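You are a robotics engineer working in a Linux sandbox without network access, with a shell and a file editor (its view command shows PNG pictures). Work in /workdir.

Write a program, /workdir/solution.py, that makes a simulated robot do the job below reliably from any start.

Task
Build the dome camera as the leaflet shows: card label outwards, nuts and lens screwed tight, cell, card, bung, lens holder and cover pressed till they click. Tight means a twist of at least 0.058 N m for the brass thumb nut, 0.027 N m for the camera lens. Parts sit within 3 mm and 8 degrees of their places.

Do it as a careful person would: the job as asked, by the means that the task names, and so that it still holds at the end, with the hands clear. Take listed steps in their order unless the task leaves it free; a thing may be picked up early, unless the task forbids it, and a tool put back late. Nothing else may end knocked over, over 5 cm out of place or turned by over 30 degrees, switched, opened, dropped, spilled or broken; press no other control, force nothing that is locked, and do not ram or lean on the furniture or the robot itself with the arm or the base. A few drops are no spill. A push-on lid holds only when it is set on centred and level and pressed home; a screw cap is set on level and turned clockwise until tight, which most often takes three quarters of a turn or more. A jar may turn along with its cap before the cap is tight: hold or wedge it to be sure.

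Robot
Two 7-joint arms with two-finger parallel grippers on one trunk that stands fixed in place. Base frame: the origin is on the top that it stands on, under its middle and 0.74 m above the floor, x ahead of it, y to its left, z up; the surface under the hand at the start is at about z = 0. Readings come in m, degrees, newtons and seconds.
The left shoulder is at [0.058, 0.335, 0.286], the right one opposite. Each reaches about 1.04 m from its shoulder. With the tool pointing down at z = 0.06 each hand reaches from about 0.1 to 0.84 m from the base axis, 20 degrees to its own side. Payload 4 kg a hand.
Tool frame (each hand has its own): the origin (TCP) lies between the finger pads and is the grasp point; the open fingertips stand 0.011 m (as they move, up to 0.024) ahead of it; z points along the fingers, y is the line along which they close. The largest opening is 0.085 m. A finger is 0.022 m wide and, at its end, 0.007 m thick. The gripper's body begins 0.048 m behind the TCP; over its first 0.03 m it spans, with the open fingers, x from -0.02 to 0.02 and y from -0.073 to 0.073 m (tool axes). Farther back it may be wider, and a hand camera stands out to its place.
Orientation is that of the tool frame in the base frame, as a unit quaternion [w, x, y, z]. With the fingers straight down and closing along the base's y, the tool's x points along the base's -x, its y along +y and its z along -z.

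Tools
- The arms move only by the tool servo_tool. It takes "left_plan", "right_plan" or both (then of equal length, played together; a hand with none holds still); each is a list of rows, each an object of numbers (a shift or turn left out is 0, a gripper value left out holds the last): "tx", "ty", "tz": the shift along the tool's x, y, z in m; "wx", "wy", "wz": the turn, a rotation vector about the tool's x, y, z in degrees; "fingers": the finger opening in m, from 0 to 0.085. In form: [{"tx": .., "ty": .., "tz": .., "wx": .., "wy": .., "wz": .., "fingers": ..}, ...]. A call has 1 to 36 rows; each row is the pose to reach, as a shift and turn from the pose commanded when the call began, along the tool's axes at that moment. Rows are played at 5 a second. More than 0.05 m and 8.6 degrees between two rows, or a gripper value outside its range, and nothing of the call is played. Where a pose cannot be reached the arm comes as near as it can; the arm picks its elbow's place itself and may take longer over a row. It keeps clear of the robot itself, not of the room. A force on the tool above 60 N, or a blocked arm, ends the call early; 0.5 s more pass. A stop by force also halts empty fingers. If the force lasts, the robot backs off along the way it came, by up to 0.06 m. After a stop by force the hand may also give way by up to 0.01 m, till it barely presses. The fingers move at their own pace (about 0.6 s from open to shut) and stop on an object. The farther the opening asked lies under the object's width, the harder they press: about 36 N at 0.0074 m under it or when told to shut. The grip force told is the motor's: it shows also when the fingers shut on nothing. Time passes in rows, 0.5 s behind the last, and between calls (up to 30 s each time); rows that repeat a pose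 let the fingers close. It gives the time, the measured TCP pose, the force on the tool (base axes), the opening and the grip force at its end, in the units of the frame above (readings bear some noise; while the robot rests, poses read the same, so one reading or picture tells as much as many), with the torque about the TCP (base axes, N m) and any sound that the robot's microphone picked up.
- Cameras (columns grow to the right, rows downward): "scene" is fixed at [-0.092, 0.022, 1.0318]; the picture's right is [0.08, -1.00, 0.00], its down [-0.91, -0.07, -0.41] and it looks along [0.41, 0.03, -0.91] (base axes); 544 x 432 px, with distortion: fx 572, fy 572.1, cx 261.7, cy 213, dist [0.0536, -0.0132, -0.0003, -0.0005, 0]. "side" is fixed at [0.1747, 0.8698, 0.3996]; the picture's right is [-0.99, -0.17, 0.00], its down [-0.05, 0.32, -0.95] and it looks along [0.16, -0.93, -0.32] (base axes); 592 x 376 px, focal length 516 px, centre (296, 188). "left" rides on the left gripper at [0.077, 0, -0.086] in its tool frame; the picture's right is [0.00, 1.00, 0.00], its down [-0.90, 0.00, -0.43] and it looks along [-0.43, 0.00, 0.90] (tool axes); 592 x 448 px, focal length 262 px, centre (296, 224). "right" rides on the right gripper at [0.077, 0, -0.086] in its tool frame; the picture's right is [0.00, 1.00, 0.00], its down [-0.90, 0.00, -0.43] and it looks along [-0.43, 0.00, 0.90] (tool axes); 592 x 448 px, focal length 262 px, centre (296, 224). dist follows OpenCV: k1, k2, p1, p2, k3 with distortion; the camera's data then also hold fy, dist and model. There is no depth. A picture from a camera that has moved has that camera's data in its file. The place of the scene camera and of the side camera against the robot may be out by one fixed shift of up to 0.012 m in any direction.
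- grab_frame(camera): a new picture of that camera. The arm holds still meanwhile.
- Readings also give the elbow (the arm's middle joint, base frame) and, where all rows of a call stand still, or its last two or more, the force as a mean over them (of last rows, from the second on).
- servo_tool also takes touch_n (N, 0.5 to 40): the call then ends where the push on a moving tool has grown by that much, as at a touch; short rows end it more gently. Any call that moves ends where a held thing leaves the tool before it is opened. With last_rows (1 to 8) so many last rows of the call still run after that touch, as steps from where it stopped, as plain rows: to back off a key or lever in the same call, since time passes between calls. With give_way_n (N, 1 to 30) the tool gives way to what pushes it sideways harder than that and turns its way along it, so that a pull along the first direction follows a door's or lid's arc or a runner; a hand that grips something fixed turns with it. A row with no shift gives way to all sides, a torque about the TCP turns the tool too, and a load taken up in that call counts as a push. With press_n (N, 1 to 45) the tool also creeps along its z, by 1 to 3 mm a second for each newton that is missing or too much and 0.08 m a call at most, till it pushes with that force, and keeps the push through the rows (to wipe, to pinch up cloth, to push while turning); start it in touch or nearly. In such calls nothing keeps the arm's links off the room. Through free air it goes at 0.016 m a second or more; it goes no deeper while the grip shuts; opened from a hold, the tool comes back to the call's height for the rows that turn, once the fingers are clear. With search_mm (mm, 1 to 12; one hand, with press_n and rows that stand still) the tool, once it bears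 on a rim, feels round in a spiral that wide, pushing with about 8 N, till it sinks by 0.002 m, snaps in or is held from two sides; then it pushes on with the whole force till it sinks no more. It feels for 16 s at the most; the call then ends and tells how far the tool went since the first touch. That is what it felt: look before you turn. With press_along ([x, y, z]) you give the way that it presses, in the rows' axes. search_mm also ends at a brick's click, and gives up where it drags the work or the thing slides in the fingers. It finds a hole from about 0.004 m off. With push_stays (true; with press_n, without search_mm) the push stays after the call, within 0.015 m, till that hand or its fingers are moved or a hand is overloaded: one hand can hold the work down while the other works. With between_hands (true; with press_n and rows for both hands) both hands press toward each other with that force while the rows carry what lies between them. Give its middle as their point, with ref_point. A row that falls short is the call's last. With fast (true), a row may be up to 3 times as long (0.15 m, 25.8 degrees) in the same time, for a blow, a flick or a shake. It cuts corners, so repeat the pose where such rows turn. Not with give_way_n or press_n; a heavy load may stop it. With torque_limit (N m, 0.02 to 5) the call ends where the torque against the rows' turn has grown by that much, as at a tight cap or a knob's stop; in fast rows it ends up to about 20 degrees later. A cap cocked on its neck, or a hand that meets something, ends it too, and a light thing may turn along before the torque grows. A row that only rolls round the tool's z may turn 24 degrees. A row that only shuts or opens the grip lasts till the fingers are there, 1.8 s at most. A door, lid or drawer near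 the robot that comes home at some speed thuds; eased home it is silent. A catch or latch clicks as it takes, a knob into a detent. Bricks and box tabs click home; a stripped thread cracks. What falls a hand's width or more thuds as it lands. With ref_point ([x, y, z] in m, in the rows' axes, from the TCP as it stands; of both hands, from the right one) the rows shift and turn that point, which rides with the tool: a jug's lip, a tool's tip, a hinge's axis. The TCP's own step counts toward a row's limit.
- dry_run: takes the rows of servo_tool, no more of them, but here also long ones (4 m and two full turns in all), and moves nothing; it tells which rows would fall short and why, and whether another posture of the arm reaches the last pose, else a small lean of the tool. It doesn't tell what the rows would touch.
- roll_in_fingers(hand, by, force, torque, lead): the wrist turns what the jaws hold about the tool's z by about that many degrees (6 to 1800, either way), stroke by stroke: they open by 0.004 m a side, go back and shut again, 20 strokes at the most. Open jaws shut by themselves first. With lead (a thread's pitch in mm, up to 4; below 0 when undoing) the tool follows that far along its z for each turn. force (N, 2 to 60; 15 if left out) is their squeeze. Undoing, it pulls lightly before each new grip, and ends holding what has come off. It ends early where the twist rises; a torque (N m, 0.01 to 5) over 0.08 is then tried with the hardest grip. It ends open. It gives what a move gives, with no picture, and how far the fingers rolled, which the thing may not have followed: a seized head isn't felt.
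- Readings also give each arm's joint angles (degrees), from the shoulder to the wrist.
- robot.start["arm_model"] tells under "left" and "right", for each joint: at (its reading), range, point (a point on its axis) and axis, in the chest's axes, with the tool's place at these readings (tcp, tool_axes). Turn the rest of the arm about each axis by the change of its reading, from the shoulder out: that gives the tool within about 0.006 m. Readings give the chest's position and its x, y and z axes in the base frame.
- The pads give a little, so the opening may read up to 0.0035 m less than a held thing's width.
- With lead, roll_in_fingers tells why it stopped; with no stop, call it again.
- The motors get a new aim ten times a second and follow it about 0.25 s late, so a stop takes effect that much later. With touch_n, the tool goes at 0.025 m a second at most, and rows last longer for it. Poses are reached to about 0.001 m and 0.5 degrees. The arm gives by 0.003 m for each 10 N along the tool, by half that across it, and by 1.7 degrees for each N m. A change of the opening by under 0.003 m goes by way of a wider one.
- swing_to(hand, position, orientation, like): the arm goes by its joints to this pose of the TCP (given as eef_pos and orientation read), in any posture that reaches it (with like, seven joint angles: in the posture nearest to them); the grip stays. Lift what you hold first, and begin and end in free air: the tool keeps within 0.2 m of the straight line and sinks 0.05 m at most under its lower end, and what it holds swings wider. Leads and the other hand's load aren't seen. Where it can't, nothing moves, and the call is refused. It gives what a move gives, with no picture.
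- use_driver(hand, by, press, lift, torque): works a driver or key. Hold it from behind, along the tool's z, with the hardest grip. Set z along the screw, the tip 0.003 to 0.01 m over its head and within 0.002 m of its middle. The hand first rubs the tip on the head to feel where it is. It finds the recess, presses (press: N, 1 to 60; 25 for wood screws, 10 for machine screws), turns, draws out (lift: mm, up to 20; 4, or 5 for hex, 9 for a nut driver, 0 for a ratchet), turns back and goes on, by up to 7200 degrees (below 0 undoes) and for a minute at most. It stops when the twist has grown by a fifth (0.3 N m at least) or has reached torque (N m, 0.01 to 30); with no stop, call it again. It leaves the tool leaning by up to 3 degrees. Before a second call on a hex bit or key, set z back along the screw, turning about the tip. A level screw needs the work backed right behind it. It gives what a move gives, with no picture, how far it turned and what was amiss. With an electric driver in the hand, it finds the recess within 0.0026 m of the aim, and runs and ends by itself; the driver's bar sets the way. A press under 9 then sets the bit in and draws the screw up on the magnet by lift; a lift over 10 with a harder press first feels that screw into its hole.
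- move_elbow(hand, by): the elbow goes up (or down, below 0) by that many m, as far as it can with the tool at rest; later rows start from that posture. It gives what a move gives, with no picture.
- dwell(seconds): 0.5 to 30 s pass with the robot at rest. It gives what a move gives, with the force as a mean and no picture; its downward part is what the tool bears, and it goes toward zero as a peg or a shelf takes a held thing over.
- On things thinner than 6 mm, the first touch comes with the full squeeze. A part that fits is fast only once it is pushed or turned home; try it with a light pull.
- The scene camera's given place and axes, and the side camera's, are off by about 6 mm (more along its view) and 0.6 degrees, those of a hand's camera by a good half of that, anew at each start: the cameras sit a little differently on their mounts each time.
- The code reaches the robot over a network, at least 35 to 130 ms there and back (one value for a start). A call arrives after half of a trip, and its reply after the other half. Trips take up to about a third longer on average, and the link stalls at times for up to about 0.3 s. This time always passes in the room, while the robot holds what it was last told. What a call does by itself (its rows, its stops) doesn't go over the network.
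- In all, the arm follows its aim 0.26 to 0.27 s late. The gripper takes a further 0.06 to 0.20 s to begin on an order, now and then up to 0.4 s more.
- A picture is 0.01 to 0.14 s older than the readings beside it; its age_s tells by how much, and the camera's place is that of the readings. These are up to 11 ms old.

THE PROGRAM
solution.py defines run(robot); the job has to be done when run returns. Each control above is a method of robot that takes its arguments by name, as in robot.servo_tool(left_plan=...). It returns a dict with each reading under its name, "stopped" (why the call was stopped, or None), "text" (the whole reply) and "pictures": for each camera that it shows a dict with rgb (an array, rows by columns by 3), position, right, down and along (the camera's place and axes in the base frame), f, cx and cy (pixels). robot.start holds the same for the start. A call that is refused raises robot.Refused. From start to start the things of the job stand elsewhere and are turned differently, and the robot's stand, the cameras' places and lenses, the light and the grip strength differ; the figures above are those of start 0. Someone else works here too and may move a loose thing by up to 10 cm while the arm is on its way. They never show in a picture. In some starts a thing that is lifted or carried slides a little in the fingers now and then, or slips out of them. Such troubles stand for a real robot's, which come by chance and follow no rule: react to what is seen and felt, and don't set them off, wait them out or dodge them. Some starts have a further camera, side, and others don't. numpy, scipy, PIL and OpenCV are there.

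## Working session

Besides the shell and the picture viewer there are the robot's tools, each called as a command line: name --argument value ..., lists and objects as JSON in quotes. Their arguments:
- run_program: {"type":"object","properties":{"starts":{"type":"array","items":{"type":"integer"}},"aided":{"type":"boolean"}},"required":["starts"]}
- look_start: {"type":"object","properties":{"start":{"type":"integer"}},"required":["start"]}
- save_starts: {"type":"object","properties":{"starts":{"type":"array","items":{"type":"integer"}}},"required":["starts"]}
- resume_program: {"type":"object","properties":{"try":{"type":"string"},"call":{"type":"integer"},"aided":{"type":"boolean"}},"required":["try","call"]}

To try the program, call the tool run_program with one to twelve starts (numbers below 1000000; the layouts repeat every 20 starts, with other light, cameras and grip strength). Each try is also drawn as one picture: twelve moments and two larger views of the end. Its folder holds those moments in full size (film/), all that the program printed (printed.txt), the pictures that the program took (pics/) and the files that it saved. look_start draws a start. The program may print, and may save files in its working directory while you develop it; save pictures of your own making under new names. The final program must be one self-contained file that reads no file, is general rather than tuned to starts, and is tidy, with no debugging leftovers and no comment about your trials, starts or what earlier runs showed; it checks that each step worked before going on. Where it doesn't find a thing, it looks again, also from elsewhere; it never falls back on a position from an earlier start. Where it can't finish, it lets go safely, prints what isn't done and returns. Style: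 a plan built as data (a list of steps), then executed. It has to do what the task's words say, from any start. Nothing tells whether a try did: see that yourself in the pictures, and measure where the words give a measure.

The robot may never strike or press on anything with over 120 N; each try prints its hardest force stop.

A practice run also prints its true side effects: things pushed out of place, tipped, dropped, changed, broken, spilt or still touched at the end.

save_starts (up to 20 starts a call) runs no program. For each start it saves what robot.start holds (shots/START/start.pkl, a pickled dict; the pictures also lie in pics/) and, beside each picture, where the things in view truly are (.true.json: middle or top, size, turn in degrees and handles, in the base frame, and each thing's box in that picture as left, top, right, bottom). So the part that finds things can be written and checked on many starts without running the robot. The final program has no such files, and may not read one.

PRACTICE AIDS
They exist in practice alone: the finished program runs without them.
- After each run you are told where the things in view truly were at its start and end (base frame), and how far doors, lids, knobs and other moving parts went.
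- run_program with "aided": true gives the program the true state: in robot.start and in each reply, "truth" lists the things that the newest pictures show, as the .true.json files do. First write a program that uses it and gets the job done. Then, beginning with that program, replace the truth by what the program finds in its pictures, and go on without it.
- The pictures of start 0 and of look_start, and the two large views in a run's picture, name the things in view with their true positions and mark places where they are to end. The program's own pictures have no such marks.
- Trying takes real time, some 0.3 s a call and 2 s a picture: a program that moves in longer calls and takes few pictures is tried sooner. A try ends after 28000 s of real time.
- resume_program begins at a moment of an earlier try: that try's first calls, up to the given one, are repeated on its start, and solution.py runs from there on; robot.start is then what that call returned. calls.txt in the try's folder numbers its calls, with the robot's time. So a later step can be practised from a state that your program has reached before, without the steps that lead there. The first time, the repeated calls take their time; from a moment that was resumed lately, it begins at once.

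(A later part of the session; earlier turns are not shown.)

```bash
cd /workdir && cat src/a_geometry* src/b_arm*
```

```text
"""Builds the dome camera with two arms, guided by the hand cameras and by touch.

Lengths are in metres and angles in degrees; tables of sizes are written in millimetres.
"""
from contextlib import suppress
from dataclasses import dataclass, field, replace
from functools import cached_property, lru_cache
from heapq import heapify, heappop, heappush
from itertools import product

import cv2
import numpy as np
from scipy.optimize import least_squares
from scipy.spatial.transform import Rotation

MM = 0.001
X, Y, Z = np.eye(3)


class Trouble(Exception):
    """A move, a look or a fit did not work out."""


# ---------------------------------------------------------------- geometry

def mm(*values):
    return np.array(values, float) * MM


def unit(vector):
    return vector / np.maximum(np.linalg.norm(vector, axis=-1, keepdims=True), 1e-12)


def wrap(angle, period=360):
    return (angle + period / 2) % period - period / 2


def turn(rotvec):
    return cv2.Rodrigues(np.radians(np.asarray(rotvec, float)))[0]


def rotvec_of(matrix):
    return Rotation.from_matrix(matrix).as_rotvec(degrees=True)


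def heading(vector):
    return np.degrees(np.arctan2(vector[1], vector[0]))


def angle_between(first, second):
    return np.degrees(np.arccos(np.clip(unit(first) @ unit(second), -1, 1)))


def flat_distance(first, second):
    return np.linalg.norm((first - second)[..., :2], axis=-1)


def tool_axes(yaw, lean=0):
    """Fingers down. At yaw 0 the camera is on the robot's side; a lean above 0 lowers the camera."""
    return turn(Z * yaw) @ turn(-Y * lean) @ np.diag([-1.0, 1.0, -1.0])


@dataclass
class Pose:
    at: np.ndarray
    axes: np.ndarray = field(default_factory=lambda: np.eye(3))

    def __matmul__(self, other):
        return Pose(self.place(other.at), self.axes @ other.axes)

    def place(self, points):
        return points @ self.axes.T + self.at

    def local(self, points):
        return (points - self.at) @ self.axes

    def inverse(self):
        return Pose(-self.at @ self.axes, self.axes.T)

    def shifted(self, shift):
        return Pose(self.at + shift, self.axes)

    def backed(self, distance):
        return self.shifted(-self.axes[:, 2] * distance)

    @property
    def yaw(self):
        return heading(self.axes[:, 1]) - 90

    @property
    def tilt(self):
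        return angle_between(self.axes[:, 2], Z)


@dataclass
class Solid:
    """A box or a cylinder about its pose, given by half sizes. A cylinder may have a bore."""
    pose: Pose
    half: np.ndarray
    round: bool = False
    paint: str = ""
    bore: float = 0.0

    def distance(self, points):
        offset = np.abs(self.pose.local(points))
        over = offset - self.half
        if self.round:
            radius = np.hypot(offset[:, 0], offset[:, 1])
            over = np.c_[np.maximum(radius - self.half[0], self.bore - radius if self.bore else -1), over[:, 2]]
        return np.linalg.norm(np.maximum(over, 0), axis=1) + np.minimum(over.max(axis=1), 0)

    @cached_property
    def bounds(self):
        reach = np.abs(self.pose.axes) @ self.half
        return self.pose.at - reach, self.pose.at + reach

    def moved(self, pose):
        return replace(self, pose=pose @ self.pose)

    def corners(self):
        around = circle(12)[:, :2] if self.round else product((-1, 1), (-1, 1))
        return self.pose.place(np.array([(x, y, z) for x, y in around for z in (-1, 1)]) * self.half)


def circle(count):
    angles = np.arange(count) * 2 * np.pi / count
    return np.c_[np.cos(angles), np.sin(angles), np.zeros(count)]


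def block(xs, ys, zs, paint=""):
    ends = np.sort(mm(xs, ys, zs))
    return Solid(Pose(ends.mean(axis=1)), np.ptp(ends, axis=1) / 2, False, paint)


def post(x, y, radius, zs, paint="", bore=0):
    return Solid(Pose(mm(x, y, np.mean(zs))), mm(radius, radius, np.ptp(zs) / 2), True, paint, bore * MM)


def clearance(solids, points, radii=0.0, below=0.012):
    """The least gap, up to 0.012 m, between balls about the points and the solids that aren't that far below them all."""
    reach = np.reshape(radii, (-1, 1))
    low, high = (points - reach).min(axis=0) - [0.012, 0.012, below], (points + reach).max(axis=0) + 0.012
    near = [solid for solid in solids if np.all(solid.bounds[0] < high) and np.all(solid.bounds[1] > low)]
    return min([0.012] + [(solid.distance(points) - radii).min() for solid in near])

# ---------------------------------------------------------------- the arms

WIDE = 0.085
EXITS = ((0.125, 0), (0.18, 0), (0.18, 0.08), (0.24, 0.16))
TABLE_MIDDLE = np.array([0.33, 0, 0])
PARK_Z = 0.52
ROOM = 0.004
EASY_RANGES = np.array([140, 180, 105, 180, 180, 180, 180])
ROW_KEYS = ("tx", "ty", "tz", "wx", "wy", "wz")
TRUNK = [post(0, 0, 55, (0, 110)), block((-90, 80), (-32, 32), (70, 110)), block((-250, 25), (-25, 25), (100, 900))]


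def tip_reach(opening):
    """How far the fingertips stand ahead of the TCP."""
    return np.sqrt(0.0575 ** 2 - (opening / 2 - 0.0055) ** 2) - 0.033


def hand_blocks(opening):
    """The pads, their backs, the linkage, the body and the cameras, in the tool frame."""
    gap, tip = opening / 2 / MM, tip_reach(opening) / MM
    finger = [((-11, 11), (gap, gap + 7), (tip - 38, tip)), ((-8, 8), (gap + 7, gap + 13.5), (tip - 38, tip - 6)),
              ((-16, 16), (gap + 1, gap + 30), (tip - 56, tip - 38)),
              ((-20, 20), (gap, max(gap + 31, 67)), (-95, tip - 56))]
    blocks = [block(xs, np.multiply(ys, side), zs) for xs, ys, zs in finger for side in (1, -1)]
    return blocks + [block((-20, 20), (-42, 42), (-80, -48)), block((-39, 39), (-42, 42), (-150, -90)),
                     block((-56, -20), (-16, 16), (-122, -77)), block((62, 91), (-16, 16), (-120, -80)),
                     block((40, 102), (-16, 16), (-120, -100)), block((30, 90), (-46, 46), (-190, -130))]


@lru_cache(maxsize=None)
def _hand_points(opening_mm):
    points = []
    for index, solid in enumerate(hand_blocks(opening_mm * MM)):
        counts = np.ceil(solid.half * 2 / (0.004 if index < 4 else 0.012)).astype(int) + 1
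        grid = np.array(list(product(*(np.linspace(-1, 1, n) for n in counts))))
        points.append(solid.pose.place(grid[np.abs(grid).max(axis=1) == 1] * solid.half))
    return np.vstack(points)


def hand_points(opening):
    return _hand_points(round(opening / MM))


def upper(shape):
    """The points of a hand's shape that lie behind the fingers."""
    return shape[shape[:, 2] < -0.04]


def between(start, goal, pivot=None, long_way=False):
    """Poses from start to goal, a row apart: straight, or on an arc about the pivot."""
    spin = wrap(goal.yaw - start.yaw)
    if long_way:
        spin -= np.copysign(360, spin)
    rest = rotvec_of((turn(Z * spin) @ start.axes).T @ goal.axes)
    pivot, sweep = (start.at, 0) if pivot is None else (pivot, wrap(heading(goal.at - pivot) - heading(start.at - pivot)))
    first, last = start.at - pivot, turn(-Z * sweep) @ (goal.at - pivot)
    arc = np.radians(sweep) * max(np.hypot(*first[:2]), np.hypot(*last[:2]))
    count = int(max(np.hypot(np.linalg.norm(last - first), arc) / 0.044, np.hypot(spin, np.linalg.norm(rest)) / 7.8)) + 1
    return [Pose(pivot + turn(Z * sweep * s) @ (first + (last - first) * s), turn(Z * spin * s) @ start.axes @ turn(rest * s))
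            for s in np.linspace(0, 1, count + 1)[1:]]


def leg(start, goal):
    return between(start, goal) if np.linalg.norm(goal.at - start.at) > 0.002 or not np.allclose(start.axes, goal.axes) else []


def exits(pose):
    """Poses to travel by above this one: ever higher, ever nearer to the middle of the table, and also upright."""
    inward = unit((TABLE_MIDDLE - pose.at) * [1, 1, 0])
    attitudes = [pose.axes] + [tool_axes(pose.yaw)] * int(pose.tilt < 165)
    return [Pose(pose.at + Z * max(0, level - pose.at[2]) + inward * way, axes) for level, way in EXITS for axes in attitudes]


class Link:
    """The line to the robot; it keeps the newest readings and the sounds heard."""

    def __init__(self, robot):
        self.robot = robot
        self.reading, self.sounds = robot.start, []

    def call(self, control, **arguments):
        try:
            reply = getattr(self.robot, control)(**arguments)
        except self.robot.Refused as refusal:
            raise Trouble(f"{control} was refused: {refusal}") from refusal
        if "left_eef_pos" in reply:
            self.reading = reply
        self.sounds += str(reply.get("heard") or "").replace(",", " ").split()
        return reply


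class Arm:
    """One arm: its readings, its kinematics and its moves."""

    def __init__(self, link, name, obstacles):
        self.link, self.name, self.obstacles = link, name, obstacles
        self.side = 1 if name == "left" else -1
        self.other, self.splay, self.aim, self.load = None, 0, self.pose, None
        start = link.robot.start
        model, chest = start["arm_model"][name], Pose(np.array(start["chest position"]), np.array(start["chest axes"]).T)
        self.zero, self.limits = np.array(model["at"]), np.clip(model["range"], -EASY_RANGES[:, None], EASY_RANGES[:, None])
        self.pivots, self.hinges = chest.place(np.array(model["point"])), unit(np.array(model["axis"]) @ chest.axes.T)
        self.tool = chest @ Pose(np.array(model["tcp"]), turn(rotvec_of(np.array(model["tool_axes"]).T)))
        self.shoulder = np.r_[self.pivots[0][:2], self.pivots[1][2]]
        self.column = post(*self.shoulder[:2] / MM, 52, (0, 340))
        self.far_side = block((-250, 50), (0, -600 * self.side), (100, 900))

    def read(self, what):
        return np.array(self.link.reading[f"{self.name}_{what}"], float)

    @property
    def pose(self):
        return Pose(self.read("eef_pos"), Rotation.from_quat(np.roll(self.read("orientation"), -1)).as_matrix())

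    @property
    def joints(self):
        return self.read("joint angles")

    @property
    def opening(self):
        return float(self.read("opening"))

    def forward(self, joints):
        """The tool's pose, and each joint's place and axis."""
        axes, at, pivots, hinges = np.eye(3), np.zeros(3), [], []
        for pivot, hinge, angle in zip(self.pivots, self.hinges, joints - self.zero):
            pivots.append(axes @ pivot + at)
            hinges.append(axes @ hinge)
            axes = axes @ turn(hinge * angle)
            at = pivots[-1] - axes @ pivot
        return Pose(at, axes) @ self.tool, np.array(pivots), np.array(hinges)

    def solve(self, goal, joints, held=None):
        """The nearest joint angles that reach the goal, as the servo finds them, or None."""
        for _ in range(30):
            tool, pivots, hinges = self.forward(joints)
            error = np.r_[goal.at - tool.at, cv2.Rodrigues(goal.axes @ tool.axes.T)[0].ravel()]
            if np.abs(error).max() < 5e-4:
                return joints
            jacobian = np.vstack([np.cross(hinges, tool.at - pivots).T, hinges.T])
            if held is not None:
                jacobian[:, held] = 0
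            step = jacobian.T @ np.linalg.solve(jacobian @ jacobian.T + 1e-5 * np.eye(6), error)
            joints = joints + np.degrees(step) * min(1, 0.5 / np.abs(step).max())
        return None

    def slack(self, joints):
        """How far the joints are from their stops, and the shoulder from its dead point."""
        return min(*(joints - self.limits[:, 0]), *(self.limits[:, 1] - joints), np.hypot(joints[1], abs(joints[2]) - 90) - 20)

    def balls(self, joints):
        """The links, from the foot to the wrist, as a chain of balls."""
        tool, pivots, _ = self.forward(joints)
        chain = [(pivots[0] - Z * 0.11, pivots[1], 0.05), (pivots[1], pivots[3], 0.058), (pivots[3], pivots[5], 0.052),
                 (pivots[5], tool.backed(0.13).at, 0.048)]
        return (np.vstack([np.linspace(a, b, 12) for a, b, _ in chain]), np.repeat([r for _, _, r in chain], 12))

    def body(self, joints=None):
        """This arm as an obstacle for the other."""
        joints = self.joints if joints is None else joints
        return ([Solid(Pose(centre), np.full(3, radius), True) for centre, radius in zip(*self.balls(joints))][::2]
                + [solid.moved(self.forward(joints)[0]) for solid in hand_blocks(WIDE)])

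    def shape(self, opening):
        """Points on the hand and on what it holds, in the tool frame."""
        load = [self.load.pose.place(self.load.kind.corners)] if self.load else []
        return np.vstack([hand_points(opening)[::3]] + load)

    def room(self, joints, solids, shape):
        """The least gap that this posture leaves to the solids, to the arm's own column and to the joints' stops."""
        centres, radii = self.balls(joints)
        return min(self.slack(joints) * ROOM / 2.5, clearance([self.column], centres[36:], radii[36:]),
                   clearance(solids + [self.far_side], centres[14:], radii[14:]),
                   clearance(solids + [self.column], self.forward(joints)[0].place(shape)))

    def keeps_clear(self, postures, solids, shape, wanted=ROOM):
        """Whether these postures leave room enough. From a cramped first one, it will do that they get no worse."""
        needed = -np.inf
        for joints in postures:
            room = -1 if joints is None else self.room(joints, solids, shape)
            if room < needed:
                return False
            needed = max(needed, min(wanted, room - 0.001))
        return True

    def follow(self, joints, path, solids, shape, wanted=ROOM):
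        """The posture in which the servo would end this path, or None if it would not get through."""
        passed = [joints]

        def postures():
            yield joints
            for pose in path:
                passed.append(self.solve(pose, passed[-1]))
                yield passed[-1]

        return passed[-1] if self.keeps_clear(postures(), solids, shape, wanted) else None

    def postures(self, goal):
        """Postures that reach the goal, the one with the elbow straight above the arm first."""
        azimuth = heading(goal.backed(0.31).at - self.shoulder)
        roll = -self.side * wrap(goal.yaw - azimuth - 180)
        for swivel in (0, 30, -30, 60, -60):
            joints = self.solve(goal, np.array([-self.side * azimuth + 0.7 * swivel, 25, swivel, 100, 0, 60, roll]), held=2)
            if joints is not None:
                yield wrap(joints)

    def servo(self, path, fingers=None, **options):
        """One call through these poses. Its rows count from the pose last commanded, the aim."""
        back, rows = self.aim.inverse(), []
        for pose in path:
            step = back @ pose
            rows.append(dict(zip(ROW_KEYS, np.r_[step.at, rotvec_of(step.axes)].tolist())))
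            if fingers is not None:
                rows[-1]["fingers"] = float(fingers)
        reply = self.link.call("servo_tool", **{f"{self.name}_plan": rows}, **options)
        astray = np.linalg.norm(self.pose.at - path[-1].at) > 0.005
        self.aim = self.pose if reply["stopped"] or astray or "press_n" in options else path[-1]
        return reply

    def play(self, path, fingers=None):
        """Through these poses in free air."""
        while path:
            turns = [np.linalg.norm(rotvec_of(self.aim.axes.T @ pose.axes)) for pose in path[:36]]
            count = next((i for i, angle in enumerate(turns) if angle > 160), len(turns))
            reply = self.servo(path[:count], fingers)
            if reply["stopped"] or np.linalg.norm(self.pose.at - path[count - 1].at) > 0.008:
                raise Trouble(f"the {self.name} arm did not get through: {reply['stopped'] or 'it fell short'}")
            path = path[count:]

    def move(self, goal, fingers=None):
        self.play(between(self.aim, goal), fingers)

    def settle(self, goal, within=0.0006):
        """Goes to a pose in free air and corrects it till it reads right."""
        self.move(goal)
        for _ in range(3):
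            error = self.pose.inverse() @ goal
            tilt = rotvec_of(error.axes)
            if np.hypot(*error.at[:2]) < within and abs(error.at[2]) < 2 * within and np.abs(tilt).max() < 0.7:
                break
            self.move(self.aim @ Pose(0.7 * error.at, turn(0.7 * tilt * (np.abs(tilt) > 0.4))))
        self.aim = goal

    def rest(self, seconds=0.5):
        return self.link.call("dwell", seconds=seconds)

    def grip(self, opening):
        return self.servo([self.aim] * 2, opening)

    def posture_for(self, goal, solids, shape, onward=(), wanted=ROOM):
        """A posture at the goal from which the onward path can be followed, or None."""
        return next((joints for joints in self.postures(goal) if self.room(joints, solids, shape) > wanted + 0.001
                     and self.follow(joints, onward, solids, upper(shape), wanted) is not None), None)

    def servo_path(self, goal, solids, shape, onward):
        """A path up, across and down to the goal that leaves a good posture for going onward, or None."""
        pairs = sorted(product(enumerate(exits(self.aim)), enumerate(exits(goal))), key=lambda pair: pair[0][0] + pair[1][0])
        for ((_, top), (_, over)), long_way in product(pairs[:12], (False, True)):
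            path = leg(self.aim, top) + between(top, over, self.shoulder, long_way) + leg(over, goal)
            joints = self.follow(self.joints, path, solids, shape)
            if joints is not None and abs(joints[2]) < 75 and self.follow(joints, onward, solids, upper(shape)) is not None:
                return path
        return None

    def swing_path(self, goal, solids, shape, onward):
        """A path up, the postures to swing through by the joints, and the last of these poses; or None."""
        parked = next(self.postures(self.parking(0)))
        for over, top in product(*([pose for pose in exits(end) if pose.at[2] > 0.15] for end in (goal, self.aim))):
            first = self.follow(self.joints, leg(self.aim, top), solids, shape)
            last = self.posture_for(over, solids, shape, leg(over, goal) + list(onward))
            if first is None or last is None or self.follow(last, leg(over, goal), solids, shape) is None:
                continue
            for stops in ([last], [np.r_[parked[:6], first[6]], last], [parked, last]):
                if self.keeps_clear(np.vstack([np.linspace(a, b, 16) for a, b in zip([first] + stops, stops)]), solids, shape):
                    return leg(self.aim, top), stops
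        return None

    def swing(self, joints):
        pose = self.forward(joints)[0]
        reply = self.link.call("swing_to", hand=self.name, position=pose.at.tolist(), like=joints.tolist(),
                               orientation=np.roll(Rotation.from_matrix(pose.axes).as_quat(), 1).tolist())
        self.rest()
        self.aim = self.pose
        if reply["stopped"]:
            raise Trouble(f"the {self.name} arm was stopped: {reply['stopped']}")

    def travel(self, goal, fingers=None, onward=()):
        """Goes to a pose in free air, over everything that stands on the table."""
        solids, shape = self.obstacles() + self.other.body(), self.shape(max(fingers or 0, self.opening))
        path = self.servo_path(goal, solids, shape, onward)
        if path is None:
            way = self.swing_path(goal, solids, shape, onward)
            if way is None:
                raise Trouble(f"the {self.name} arm has no clear way to its goal")
            self.play(way[0], fingers)
            for joints in way[1]:
                self.swing(joints)
            path = between(self.aim, goal)
        self.play(path, fingers)

    def parking(self, roll):
        """A pose high up and out to the side, with the wrist rolled by that much."""
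        azimuth = self.side * self.splay
        return Pose(self.shoulder * [1, 1, 0] + turn(Z * azimuth) @ [0.28, 0, PARK_Z], tool_axes(azimuth + 180 - self.side * roll))

    def parked_body(self):
        return self.body(next(self.postures(self.parking(0))))

    def park(self):
        """Goes out of the other arm's way."""
        goal = self.parking(np.clip(self.joints[6], -140, 140))
        if np.linalg.norm(self.pose.at - goal.at) > 0.03:
            self.travel(goal)
```

```bash
cd /workdir && cat src/c_kit* src/d_vision*
```

```text
# ---------------------------------------------------------------- the kit

MAT_Z = 0.008
STUDS = ((-20, -20), (-20, 20), (21, 0))

# Each paint's log brightness against the mat and its log red and log blue over green, then their spreads.
PAINTS = {
    "white": ((0.30, 0.03, -0.06), (0.35, 0.06, 0.08)),
    "metal": ((0.00, 0.04, -0.04), (0.55, 0.09, 0.13)),
    "grey": ((-0.25, -0.01, 0.05), (0.28, 0.05, 0.06)),
    "slate": ((-0.47, -0.01, 0.04), (0.28, 0.06, 0.07)),
    "black": ((-0.80, 0.00, 0.02), (0.42, 0.10, 0.10)),
    "glass": ((-0.55, -0.08, 0.30), (0.45, 0.10, 0.16)),
    "purple": ((0.00, 0.24, 0.46), (0.40, 0.11, 0.17)),
    "orange": ((0.30, 0.56, -0.50), (0.35, 0.11, 0.25)),
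    "brass": ((0.00, 0.20, -0.75), (0.50, 0.11, 0.27)),
    "yellow": ((0.15, 0.16, -0.70), (0.45, 0.10, 0.25)),
    "red": ((-0.05, 0.90, -0.04), (0.35, 0.32, 0.12)),
    "blue": ((0.00, -0.18, 0.42), (0.40, 0.14, 0.20)),
    "green": ((-0.10, -0.45, -0.35), (0.40, 0.22, 0.20)),
}


def trace(piece):
    """Points on a piece's edges with the edges' directions; the piece lies left of its top edges."""
    points, ways = [], []
    if piece.round:
        for radius, sense in [(piece.half[0], 1)] + [(piece.bore, -1)] * (piece.bore > 0):
            spokes = circle(int(np.clip(radius / MM * 3, 10, 60)))
            points += [spokes * radius + Z * end * piece.half[2] for end in (1, -1)]
            ways += [np.cross(Z, spokes) * sense] * 2
    else:
        for way, side, up in ((X, Y, Z), (Y, -X, Z), (Z, X, Y)):
            count = int(min(np.abs(piece.half @ way) / MM * 0.8, 12))
            steps = (np.arange(count)[:, None] + 0.5) / max(count, 1) * 2 - 1
            for across, end in product((1, -1), (1, -1)):
                points.append((steps * way + across * side + end * up) * piece.half)
                ways.append(np.tile(-across * way, (count, 1)))
    return piece.pose.place(np.vstack(points)), np.vstack(ways) @ piece.pose.axes.T


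def coat(piece):
    """Points spread over a piece's faces, with their normals."""
    if piece.round:
        count = int(np.clip(piece.half[0] / MM * 1.6, 6, 30))
        radii = [(piece.half[0] + piece.bore) / 2] if piece.bore else [piece.half[0] * 0.3, piece.half[0] * 0.7]
        faces = [(circle(count) * radius + Z * end * piece.half[2], Z * end) for radius in radii for end in (1, -1)]
        levels = [level for level in (-0.55, 0, 0.55) if piece.half[2] > (0.004 if level else 0.002)]
        faces += [(circle(count) * piece.half[0] + Z * level * piece.half[2], circle(count)) for level in levels]
    else:
        grid = np.array(list(product((-0.6, 0, 0.6), (-0.6, 0, 0.6), (1,))))
        faces = [(np.roll(grid * [1, 1, end], axis, 1) * piece.half, np.roll(Z * end, axis))
                 for axis in range(3) for end in (1, -1) if np.roll(piece.half, -axis)[:2].min() > 0.001]
    return (piece.pose.place(np.vstack([points for points, _ in faces] + [np.empty((0, 3))])),
            np.vstack([np.broadcast_to(normal, points.shape) for points, normal in faces] + [np.empty((0, 3))]))


class Kind:
    """A kind of part: its pieces about the middle of its foot, and how many the kit holds.

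    The bulk has no edges that a picture shows. The look repeats after a turn by the period; 0 means round.
    """

    def __init__(self, name, pieces, count=1, period=0, bulk=()):
        self.name, self.pieces, self.count, self.period, self.bulk = name, pieces, count, period, list(bulk)
        self.corners = np.vstack([piece.corners() for piece in pieces + self.bulk])
        self.height, self.radius = self.corners[:, 2].max(), np.abs(self.corners[:, :2]).max()
        traces, coats = [trace(piece) for piece in pieces], [coat(piece) for piece in pieces]
        self.edges, self.ways = (np.vstack(column) for column in zip(*traces))
        self.bright = np.concatenate([(points[:, 2] > piece.corners()[:, 2].max() - 1e-6) & (piece.paint == "white")
                                      for piece, (points, _) in zip(pieces, traces)])
        self.skin, self.normals = (np.vstack(column) for column in zip(*coats))
        self.paints = np.repeat([PAINTS[piece.paint] for piece in pieces], [len(points) for points, _ in coats], axis=0)


@dataclass(eq=False)
class Part:
    kind: Kind
    pose: Pose
    score: float = 0.0
    checked: bool = False

    @property
    def middle(self):
        return self.pose.place(Z * self.kind.height / 2)

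    @property
    def merit(self):
        """The score, marked down for a stance that is seldom met with."""
        return self.score * np.interp(self.pose.tilt, (5, 9, 50, 70), (1, 0.68, 0.68, 0.8))

    def reversed(self):
        """The part turned end for end."""
        return replace(self, pose=self.pose @ Pose(Z * self.kind.height, turn(X * 180)))

    def solids(self):
        return [piece.moved(self.pose) for piece in self.kind.pieces + self.kind.bulk]


def board(paint, *fittings):
    return [block((-28, 28), (-28, 28), (0, 1.6), paint), *fittings] + [post(x, y, 2.5, (1.6, 1.61), "black") for x, y in STUDS]


BASE = Kind("base", [post(0, 0, 62.2, (14, 22.5), "white", 60.2), post(6, -45.3, 9.7, (14, 24), "black", 7.6),
                     post(6, 45.3, 9.1, (14, 23.5), "white", 7.1), post(45.2, -22, 10, (14, 23.5), "white", 6.2),
                     block((-49.5, -43.7), (-14.4, 14.4), (14, 29), "metal")]
            + [post(x, y, 4.4, (14, 20.5), "white") for x, y in STUDS] + [post(x, y, 1.9, (20.5, 43), "metal") for x, y in STUDS],
            period=360)
CELL = Kind("cell", [post(0, 0, 7, (0, 25), "purple"), post(0, 0, 5.5, (25, 25.3), "metal")])
CAPSULE = Kind("capsule", [post(0, 0, 6.5, (0, 24), "orange")])
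GROOVES = Kind("capsule's grooves", [post(0, 0, 6.55, zs, "orange") for zs in ((14.4, 18.5), (16.9, 21))])
BUNG = Kind("bung", [post(0, 0, 5.6, (0, 9), "grey"), post(0, 0, 9.3, (9, 19), "grey")])
CARD = Kind("card", [block((-1.05, 1.05), (-12, 12), (0, 32), "blue"), block((-1.15, -1.05), (-9, 9), (14, 29), "white")],
            period=360)
BLUE_BOARD = Kind("blue board", board("blue", block((-7, 7), (-9, 9), (1.6, 11), "yellow"),
                                      block((-23, -17), (-6, 6), (1.6, 2.6), "slate")), period=360)
SPACER = Kind("spacer", [post(0, 0, 6, (0, 12), "white", 2.3)], 3)
GREEN_BOARD = Kind("green board", board("green", block((-25, -20), (-8, 8), (1.6, 4.6), "white"),
                                        *(block(xs, ys, (1.6, 5.6), "black") for edge in ((10.5, 12), (-12, -10.5))
                                          for xs, ys in ((edge, (-12, 12)), ((-12, 12), edge)))), period=360)
NUT = Kind("nut", [post(0, 0, 6.75, (0, 10), "brass", 2.2)], 3)
HOLDER = Kind("lens holder", [block((-10, 10), (-10, 10), (0, 10), "black"), post(0, 0, 8.6, (10, 20), "black", 6.3)],
              period=90)
RING = Kind("lamp ring", [post(0, 0, 25, (0, 5), "red", 9.5)])
LENS = Kind("lens", [post(0, 0, 5.8, (0, 7), "black"), post(0, 0, 9.9, (7, 20.5), "black"),
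                     post(0, 0, 8.6, (20.5, 21), "metal", 7), post(0, 0, 7, (20.5, 20.9), "glass")])
COLLAR = Kind("collar", [post(0, 0, 15.5, (0, 18), "slate", 11)])
COVER = Kind("cover", [post(0, 0, 66, (0, 29), "white"), post(0, 0, 27.5, (47, 48), "slate")],
             bulk=[post(0, 0, 60, (29, 40)), post(0, 0, 44, (40, 46)), post(0, 0, 27.5, (46, 90))])
SCATTERED = (CELL, CAPSULE, BUNG, SPACER, NUT, HOLDER, LENS, COLLAR)
KIT = SCATTERED + (CARD, BLUE_BOARD, GREEN_BOARD, RING, COVER)


# ---------------------------------------------------------------- seeing

SIGHT = 0.33
RAY_STEPS = np.r_[0.2, 0.6:6:0.9, 7:40:2.5] * MM


def unhidden(pieces, points, eye):
    """Which of the points the eye sees past the pieces."""
    rays = (points[:, None] + unit(eye - points)[:, None] * RAY_STEPS[:, None]).reshape(-1, 3)
    inside = np.any([piece.distance(rays) < -0.00005 for piece in pieces], axis=0)
    return ~inside.reshape(-1, len(RAY_STEPS)).any(axis=1)


def outline(kind, eye, covering=()):
    """The edges that an eye in the part's frame sees: points, directions, and which have a bright face to their left."""
    points, ways = [kind.edges], [kind.ways]
    for piece in kind.pieces:
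        count = int(piece.half[2] / MM * 0.8)
        toward = (eye - piece.pose.at) * [1, 1, 0]
        if piece.round and count and np.linalg.norm(toward) > 1.5 * piece.half[0]:
            angle = np.degrees(np.arccos(piece.half[0] / np.linalg.norm(toward)))
            levels = ((np.arange(count)[:, None] + 0.5) / count * 2 - 1) * Z * piece.half[2]
            points += [piece.pose.at + turn(Z * side * angle) @ unit(toward) * piece.half[0] + levels for side in (1, -1)]
            ways += [np.tile(Z, (count, 1))] * 2
    points, ways = np.vstack(points), np.vstack(ways)
    seen = unhidden(kind.pieces + list(covering), points, eye)
    return points[seen], ways[seen], np.r_[kind.bright, np.zeros(len(points) - len(kind.bright), bool)][seen]


def lookup(image, pixels, smooth=cv2.INTER_LINEAR):
    return cv2.remap(image, np.ascontiguousarray(pixels, np.float32), None, smooth, borderMode=cv2.BORDER_CONSTANT)


class Camera:
    """What is learnt about a hand camera: how it sits on its mount, and its colour cast."""

    def __init__(self):
        self.offset = Pose(np.zeros(3))
        self.cast = None


class View:
    """One picture, with the solids that hide some of it."""

    def __init__(self, picture, camera, hiding):
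        self.camera, self.focus = camera, picture["f"]
        self.centre = np.array([picture["cx"], picture["cy"]]) - 0.5
        self.mount = Pose(np.array(picture["position"]), np.array([picture[key] for key in ("right", "down", "along")]).T)
        rgb = picture["rgb"].astype(np.float32)
        self.free = np.zeros(rgb.shape[:2], np.float32)
        self.free[3:-3, 3:-3] = 1
        for solid in hiding:
            self.hide(solid)
        self.tones = cv2.GaussianBlur(np.sqrt(rgb + 8), (0, 0), 0.7)
        self.grain = self.edge_field()
        self.colours = self.colour_field(cv2.GaussianBlur(rgb, (0, 0), 0.7))

    @property
    def pose(self):
        return self.mount @ self.camera.offset

    def pixels(self, local):
        return local[..., :2] / np.maximum(local[..., 2:], 0.005) * self.focus + self.centre

    def project(self, points):
        return self.pixels(self.pose.local(points))

    def hide(self, solid):
        corners = self.pose.local(solid.corners())
        points = np.linspace(corners[:, None], corners[None], 6).reshape(-1, 3)
        pixels = self.pixels(points[points[:, 2] > 0.012])
        if len(pixels):
            cv2.fillConvexPoly(self.free, cv2.convexHull(pixels.round().astype(np.int32)), 0)

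    def edge_field(self):
        """The edges' directions as doubled angles, of length near 1 where an edge is clear."""
        across, down = (cv2.Sobel(self.tones, -1, *order, ksize=3, scale=0.125) for order in ((1, 0), (0, 1)))
        xx, yy, xy = ((a * b).mean(axis=2) for a, b in ((across, across), (down, down), (across, down)))
        return np.dstack([yy - xx, -2 * xy]) / (xx + yy + 0.15 ** 2)[..., None]

    def colour_field(self, rgb):
        """Colours as in PAINTS. The mat is grey, and the table is about as blue as the mat."""
        if self.camera.cast is None:
            seen = rgb[self.free > 0]
            plain = seen[(np.ptp(seen, axis=1) < 0.3 * seen[:, 1]) & (seen[:, 1] > np.median(seen[:, 1]))]
            self.camera.cast = np.median(plain / plain[:, 1:2], axis=0)
        logs = np.log(rgb / self.camera.cast + 8)
        blue = np.clip(rgb[::2, ::2, 2] / self.camera.cast[2], 0, 255).astype(np.uint8)
        known = self.free[::2, ::2]
        filling = cv2.GaussianBlur(blue * known, (0, 0), 8) / (cv2.GaussianBlur(known, (0, 0), 8) + 1e-6)
        light = cv2.medianBlur(np.where(known > 0, blue, filling).astype(np.uint8), 45)
        light = np.log(cv2.resize(light, rgb.shape[1::-1]) + np.float32(8))
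        return np.dstack([logs.max(axis=2) - light, logs[..., 0] - logs[..., 1], logs[..., 2] - logs[..., 1]])

    def shows(self, points):
        local = self.pose.local(points)
        return (lookup(self.free, self.pixels(local)[None])[0] > 0.99) & (np.linalg.norm(local, axis=1) < SIGHT)

    def blobs(self, scale, height):
        """Where things stand out from their ground, taken to be at that height. The scale is 1 for small parts."""
        tones = cv2.resize(np.clip(self.tones * 15, 0, 255).astype(np.uint8), None, fx=1 / scale, fy=1 / scale)
        odd = np.linalg.norm(tones.astype(np.float32) - cv2.medianBlur(tones, 51), axis=2) / 15
        odd = cv2.GaussianBlur(np.log1p(odd) * cv2.resize(self.free, odd.shape[::-1]), (0, 0), 4)
        pixels = np.argwhere((odd == cv2.dilate(odd, np.ones((17, 17)))) & (odd > 0.6))[:, ::-1] * scale
        rays = unit(np.c_[(pixels - self.centre) / self.focus, np.ones(len(pixels))] @ self.pose.axes.T)
        ranges = (height - self.pose.at[2]) / np.minimum(rays[:, 2], -1e-3)
        return (self.pose.at + rays * ranges[:, None])[ranges < SIGHT]

    def directions(self, points, ways):
        return unit(self.project(points + ways * 1e-4) - self.project(points))

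    def match(self, part, shifts, covering=()):
        """For each shift of the part: how well its edges and its colours fit, and how much of it is in the picture."""
        kind, back = part.kind, part.pose.inverse()
        eye, covering = back.place(self.pose.at), [solid.moved(back) for solid in covering]
        points, ways, _ = outline(kind, eye, covering)
        facing = np.flatnonzero(np.sum(unit(eye - kind.skin) * kind.normals, axis=1) > 0.25)
        facing = facing[unhidden(kind.pieces + covering, kind.skin[facing], eye)]
        if not len(points) or not len(facing):
            return np.zeros((3, len(shifts)))
        points, ways = part.pose.place(points), ways @ part.pose.axes.T
        x, y = self.directions(points, ways).T
        pixels = self.project(points + shifts[:, None])
        free = lookup(self.free, pixels)
        edges = np.sum(lookup(self.grain, pixels) * np.c_[x * x - y * y, 2 * x * y], axis=2)
        pixels = self.project(part.pose.place(kind.skin[facing]) + shifts[:, None])
        shade = np.outer(0.6 * (np.clip(kind.normals[facing] @ part.pose.axes[2], 0, 1) - 1), X)
        misfit = np.sum(((lookup(self.colours, pixels) - kind.paints[facing, 0] - shade) / kind.paints[facing, 1]) ** 2, axis=2)
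        shown = lookup(self.free, pixels)
        return np.array([(edges * free).sum(axis=1) / (free.sum(axis=1) + 1),
                         (shown / (1 + (misfit / 4) ** 2)).sum(axis=1) / (shown.sum(axis=1) + 1), free.mean(axis=1)])

    def find_edges(self, part, reach, covering=()):
        """The part's edge points, each with the picture's nearest edge across it: normal, place along it and weight."""
        back = part.pose.inverse()
        local, ways, bright = outline(part.kind, back.place(self.pose.at), [solid.moved(back) for solid in covering])
        points = part.pose.place(local)
        pixels = self.project(points)
        normals = self.directions(points, ways @ part.pose.axes.T) @ np.array([[0, -1], [1, 0]])
        steps = np.arange(-reach - 1, reach + 1.01, 0.25)
        tones = lookup(self.tones, pixels[:, None] + steps[:, None] * normals[:, None], cv2.INTER_CUBIC)
        rise, steps = tones[:, 4:] - tones[:, :-4], steps[2:-2]
        strength = np.where((bright & (part.pose.tilt < 40))[:, None], rise.mean(axis=2), np.sqrt((rise ** 2).mean(axis=2)))
        before, here, after = strength[:, :-2], strength[:, 1:-1], strength[:, 2:]
        peaks = np.where((here >= before) & (here >= after), np.maximum(here, 0), 0)
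        chosen = np.arange(len(points)), (np.sqrt(peaks) * np.exp(-0.5 * (steps[1:-1] / reach) ** 2)).argmax(axis=1)
        finer = np.clip(0.5 * (before - after) / np.minimum(before - 2 * here + after, -1e-6), -0.5, 0.5)
        found = np.sum(pixels * normals, axis=1) + steps[1:-1][chosen[1]] + 0.25 * finer[chosen]
        return local, normals, found, np.clip(peaks[chosen] / 0.4, 0, 1) * (lookup(self.free, pixels[None])[0] > 0.99)


def nudged(part, change, axes=np.eye(3)):
    """The part shifted (mm) and turned about its middle, both in the given axes."""
    spin = turn(axes @ change[3:])
    return Part(part.kind, Pose(part.middle + axes @ change[:3] * MM + spin @ (part.pose.at - part.middle), spin @ part.pose.axes))


def align(views, part, spread, axes=np.eye(3), reaches=(3, 2, 1.5), covering=(), camera=None):
    """Moves the part, by about the spread at most, till its outline lies on the pictures' edges.

    If a camera is given, its place on its mount is fitted as well.
    """
    spread = np.r_[spread, [3, 3, 3, 0.4, 0.4, 0.4] if camera else []]
    loose = spread > 0
    first = camera.offset if camera else None

    def attempt(values):
        change = np.zeros(len(spread))
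        change[loose] = values * spread[loose]
        if camera:
            camera.offset = first @ Pose(change[6:9] * MM, turn(change[9:]))
        return nudged(part, change[:6], axes)

    def misses(values, found):
        pose = attempt(values).pose
        return np.concatenate([(np.sum(view.project(pose.place(points)) * normals, axis=1) - places) * weights
                               for view, (points, normals, places, weights) in zip(views, found)] + [0.3 * values])

    values = np.zeros(loose.sum())
    for reach in reaches:
        found = [view.find_edges(attempt(values), reach, covering) for view in views]
        values = least_squares(misses, values, args=(found,), loss="cauchy", f_scale=reach / 3, max_nfev=8, xtol=1e-3).x
    return attempt(values)


def rate(views, part, shifts=np.zeros((1, 3)), covering=()):
    """How well the part, at each shift, agrees with the views that show it: from 0 to 1."""
    edges, colours, shown = np.stack([view.match(part, shifts, covering) for view in views], axis=1)
    weights = np.clip(shown * 2 - 0.7, 0, 1)
    return (np.maximum(edges, 0) * colours * weights).sum(axis=0) / np.maximum(weights.sum(axis=0), 0.7)


def rated(views, part, covering=()):
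    return Part(part.kind, part.pose, rate(views, part, covering=covering)[0])


def best(parts):
    return max(parts, key=lambda part: part.merit)


def spots(reach, step):
    steps = np.arange(-round(reach / step), round(reach / step) + 1) * step
    return np.array(list(product(steps, steps, [0])))


def best_shift(views, part, shifts, covering=()):
    scores = rate(views, part, shifts, covering)
    return Part(part.kind, part.pose.shifted(shifts[scores.argmax()]), scores.max())


def stances(kind, odd):
    """The ways in which a part may rest: upright, or else upside down, leaning or lying."""
    spins = [turn(Z * yaw) for yaw in range(0, kind.period or 1, 15)]
    if not odd:
        return spins
    return ([spin @ turn(X * 180) for spin in spins]
            + [turn(Z * yaw) @ turn(Y * 25) @ turn(-Z * yaw) @ spin for yaw in range(0, 360, 45) for spin in spins[::2]]
            + [turn(Z * yaw) @ turn(Y * 90) for yaw in range(0, 360, 15)])


def resting(kind, axes, point, floor):
    """The part with its middle over the point and its lowest corner on the floor."""
    foot = point - axes[:, 2] * kind.height / 2
    return Part(kind, Pose(np.r_[foot[:2], floor - (kind.corners @ axes[2]).min()], axes))


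def fit(views, guesses, reach):
    """The guess that agrees best with the views, once it is shifted by up to the reach and trimmed."""
    rough = sorted((best_shift(views, guess, spots(reach, 0.0017)) for guess in guesses), key=lambda part: -part.merit)
    trimmed = [align(views, part, (1.5, 1.5, 0, 0, 0, 6 * bool(part.kind.period or part.pose.tilt > 5)), reaches=(2.5, 1.5))
               for part in rough[:3] if part.score > 0.6 * rough[0].score > 0.04]
    return best([rated(views, part) for part in trimmed] + rough[:1])


def find_base(views):
    """The base, wherever it stands in front of the robot."""
    tiles = product(np.arange(0.2, 0.45, 0.1), np.arange(-0.3, 0.35, 0.1))
    base = best(best_shift(views, Part(BASE, Pose(np.array([x, y, 0]))), spots(0.05, 0.0025)) for x, y in tiles)
    return best_shift(views, base, spots(0.003, 0.001))


def calibrate(views, camera, base):
    """Fits the camera's place on its mount together with the base's pose."""
    trials = []
    for depth in np.arange(-12, 13, 3) * MM:
        camera.offset = Pose(Z * depth)
        seen = [best_shift([view], base, spots(0.012, 0.0012)) for view in views]
        trials.append((sum(part.score for part in seen), depth, [view.project(part.middle) for view, part in zip(views, seen)]))
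    _, depth, pixels = max(trials, key=lambda trial: trial[0])

    def misses(values):
        camera.offset = Pose(np.r_[values[:2] * MM, depth])
        return np.ravel([view.project(base.middle + mm(*values[2:], 0)) - pixel for view, pixel in zip(views, pixels)])

    values = least_squares(misses, np.zeros(4), loss="soft_l1").x
    camera.offset, base = Pose(np.r_[values[:2] * MM, depth]), nudged(base, np.r_[values[2:], 0, 0, 0, 0])
    for spread, reaches in (((1, 1, 0, 0, 0, 0), (3, 3, 2)), ((1, 1, 0, 0, 0, 0.3), (2, 1.5, 1.5))):
        base = align(views, base, spread, reaches=reaches, camera=camera)
    base.score = rate(views, base)[0]
    return base
```

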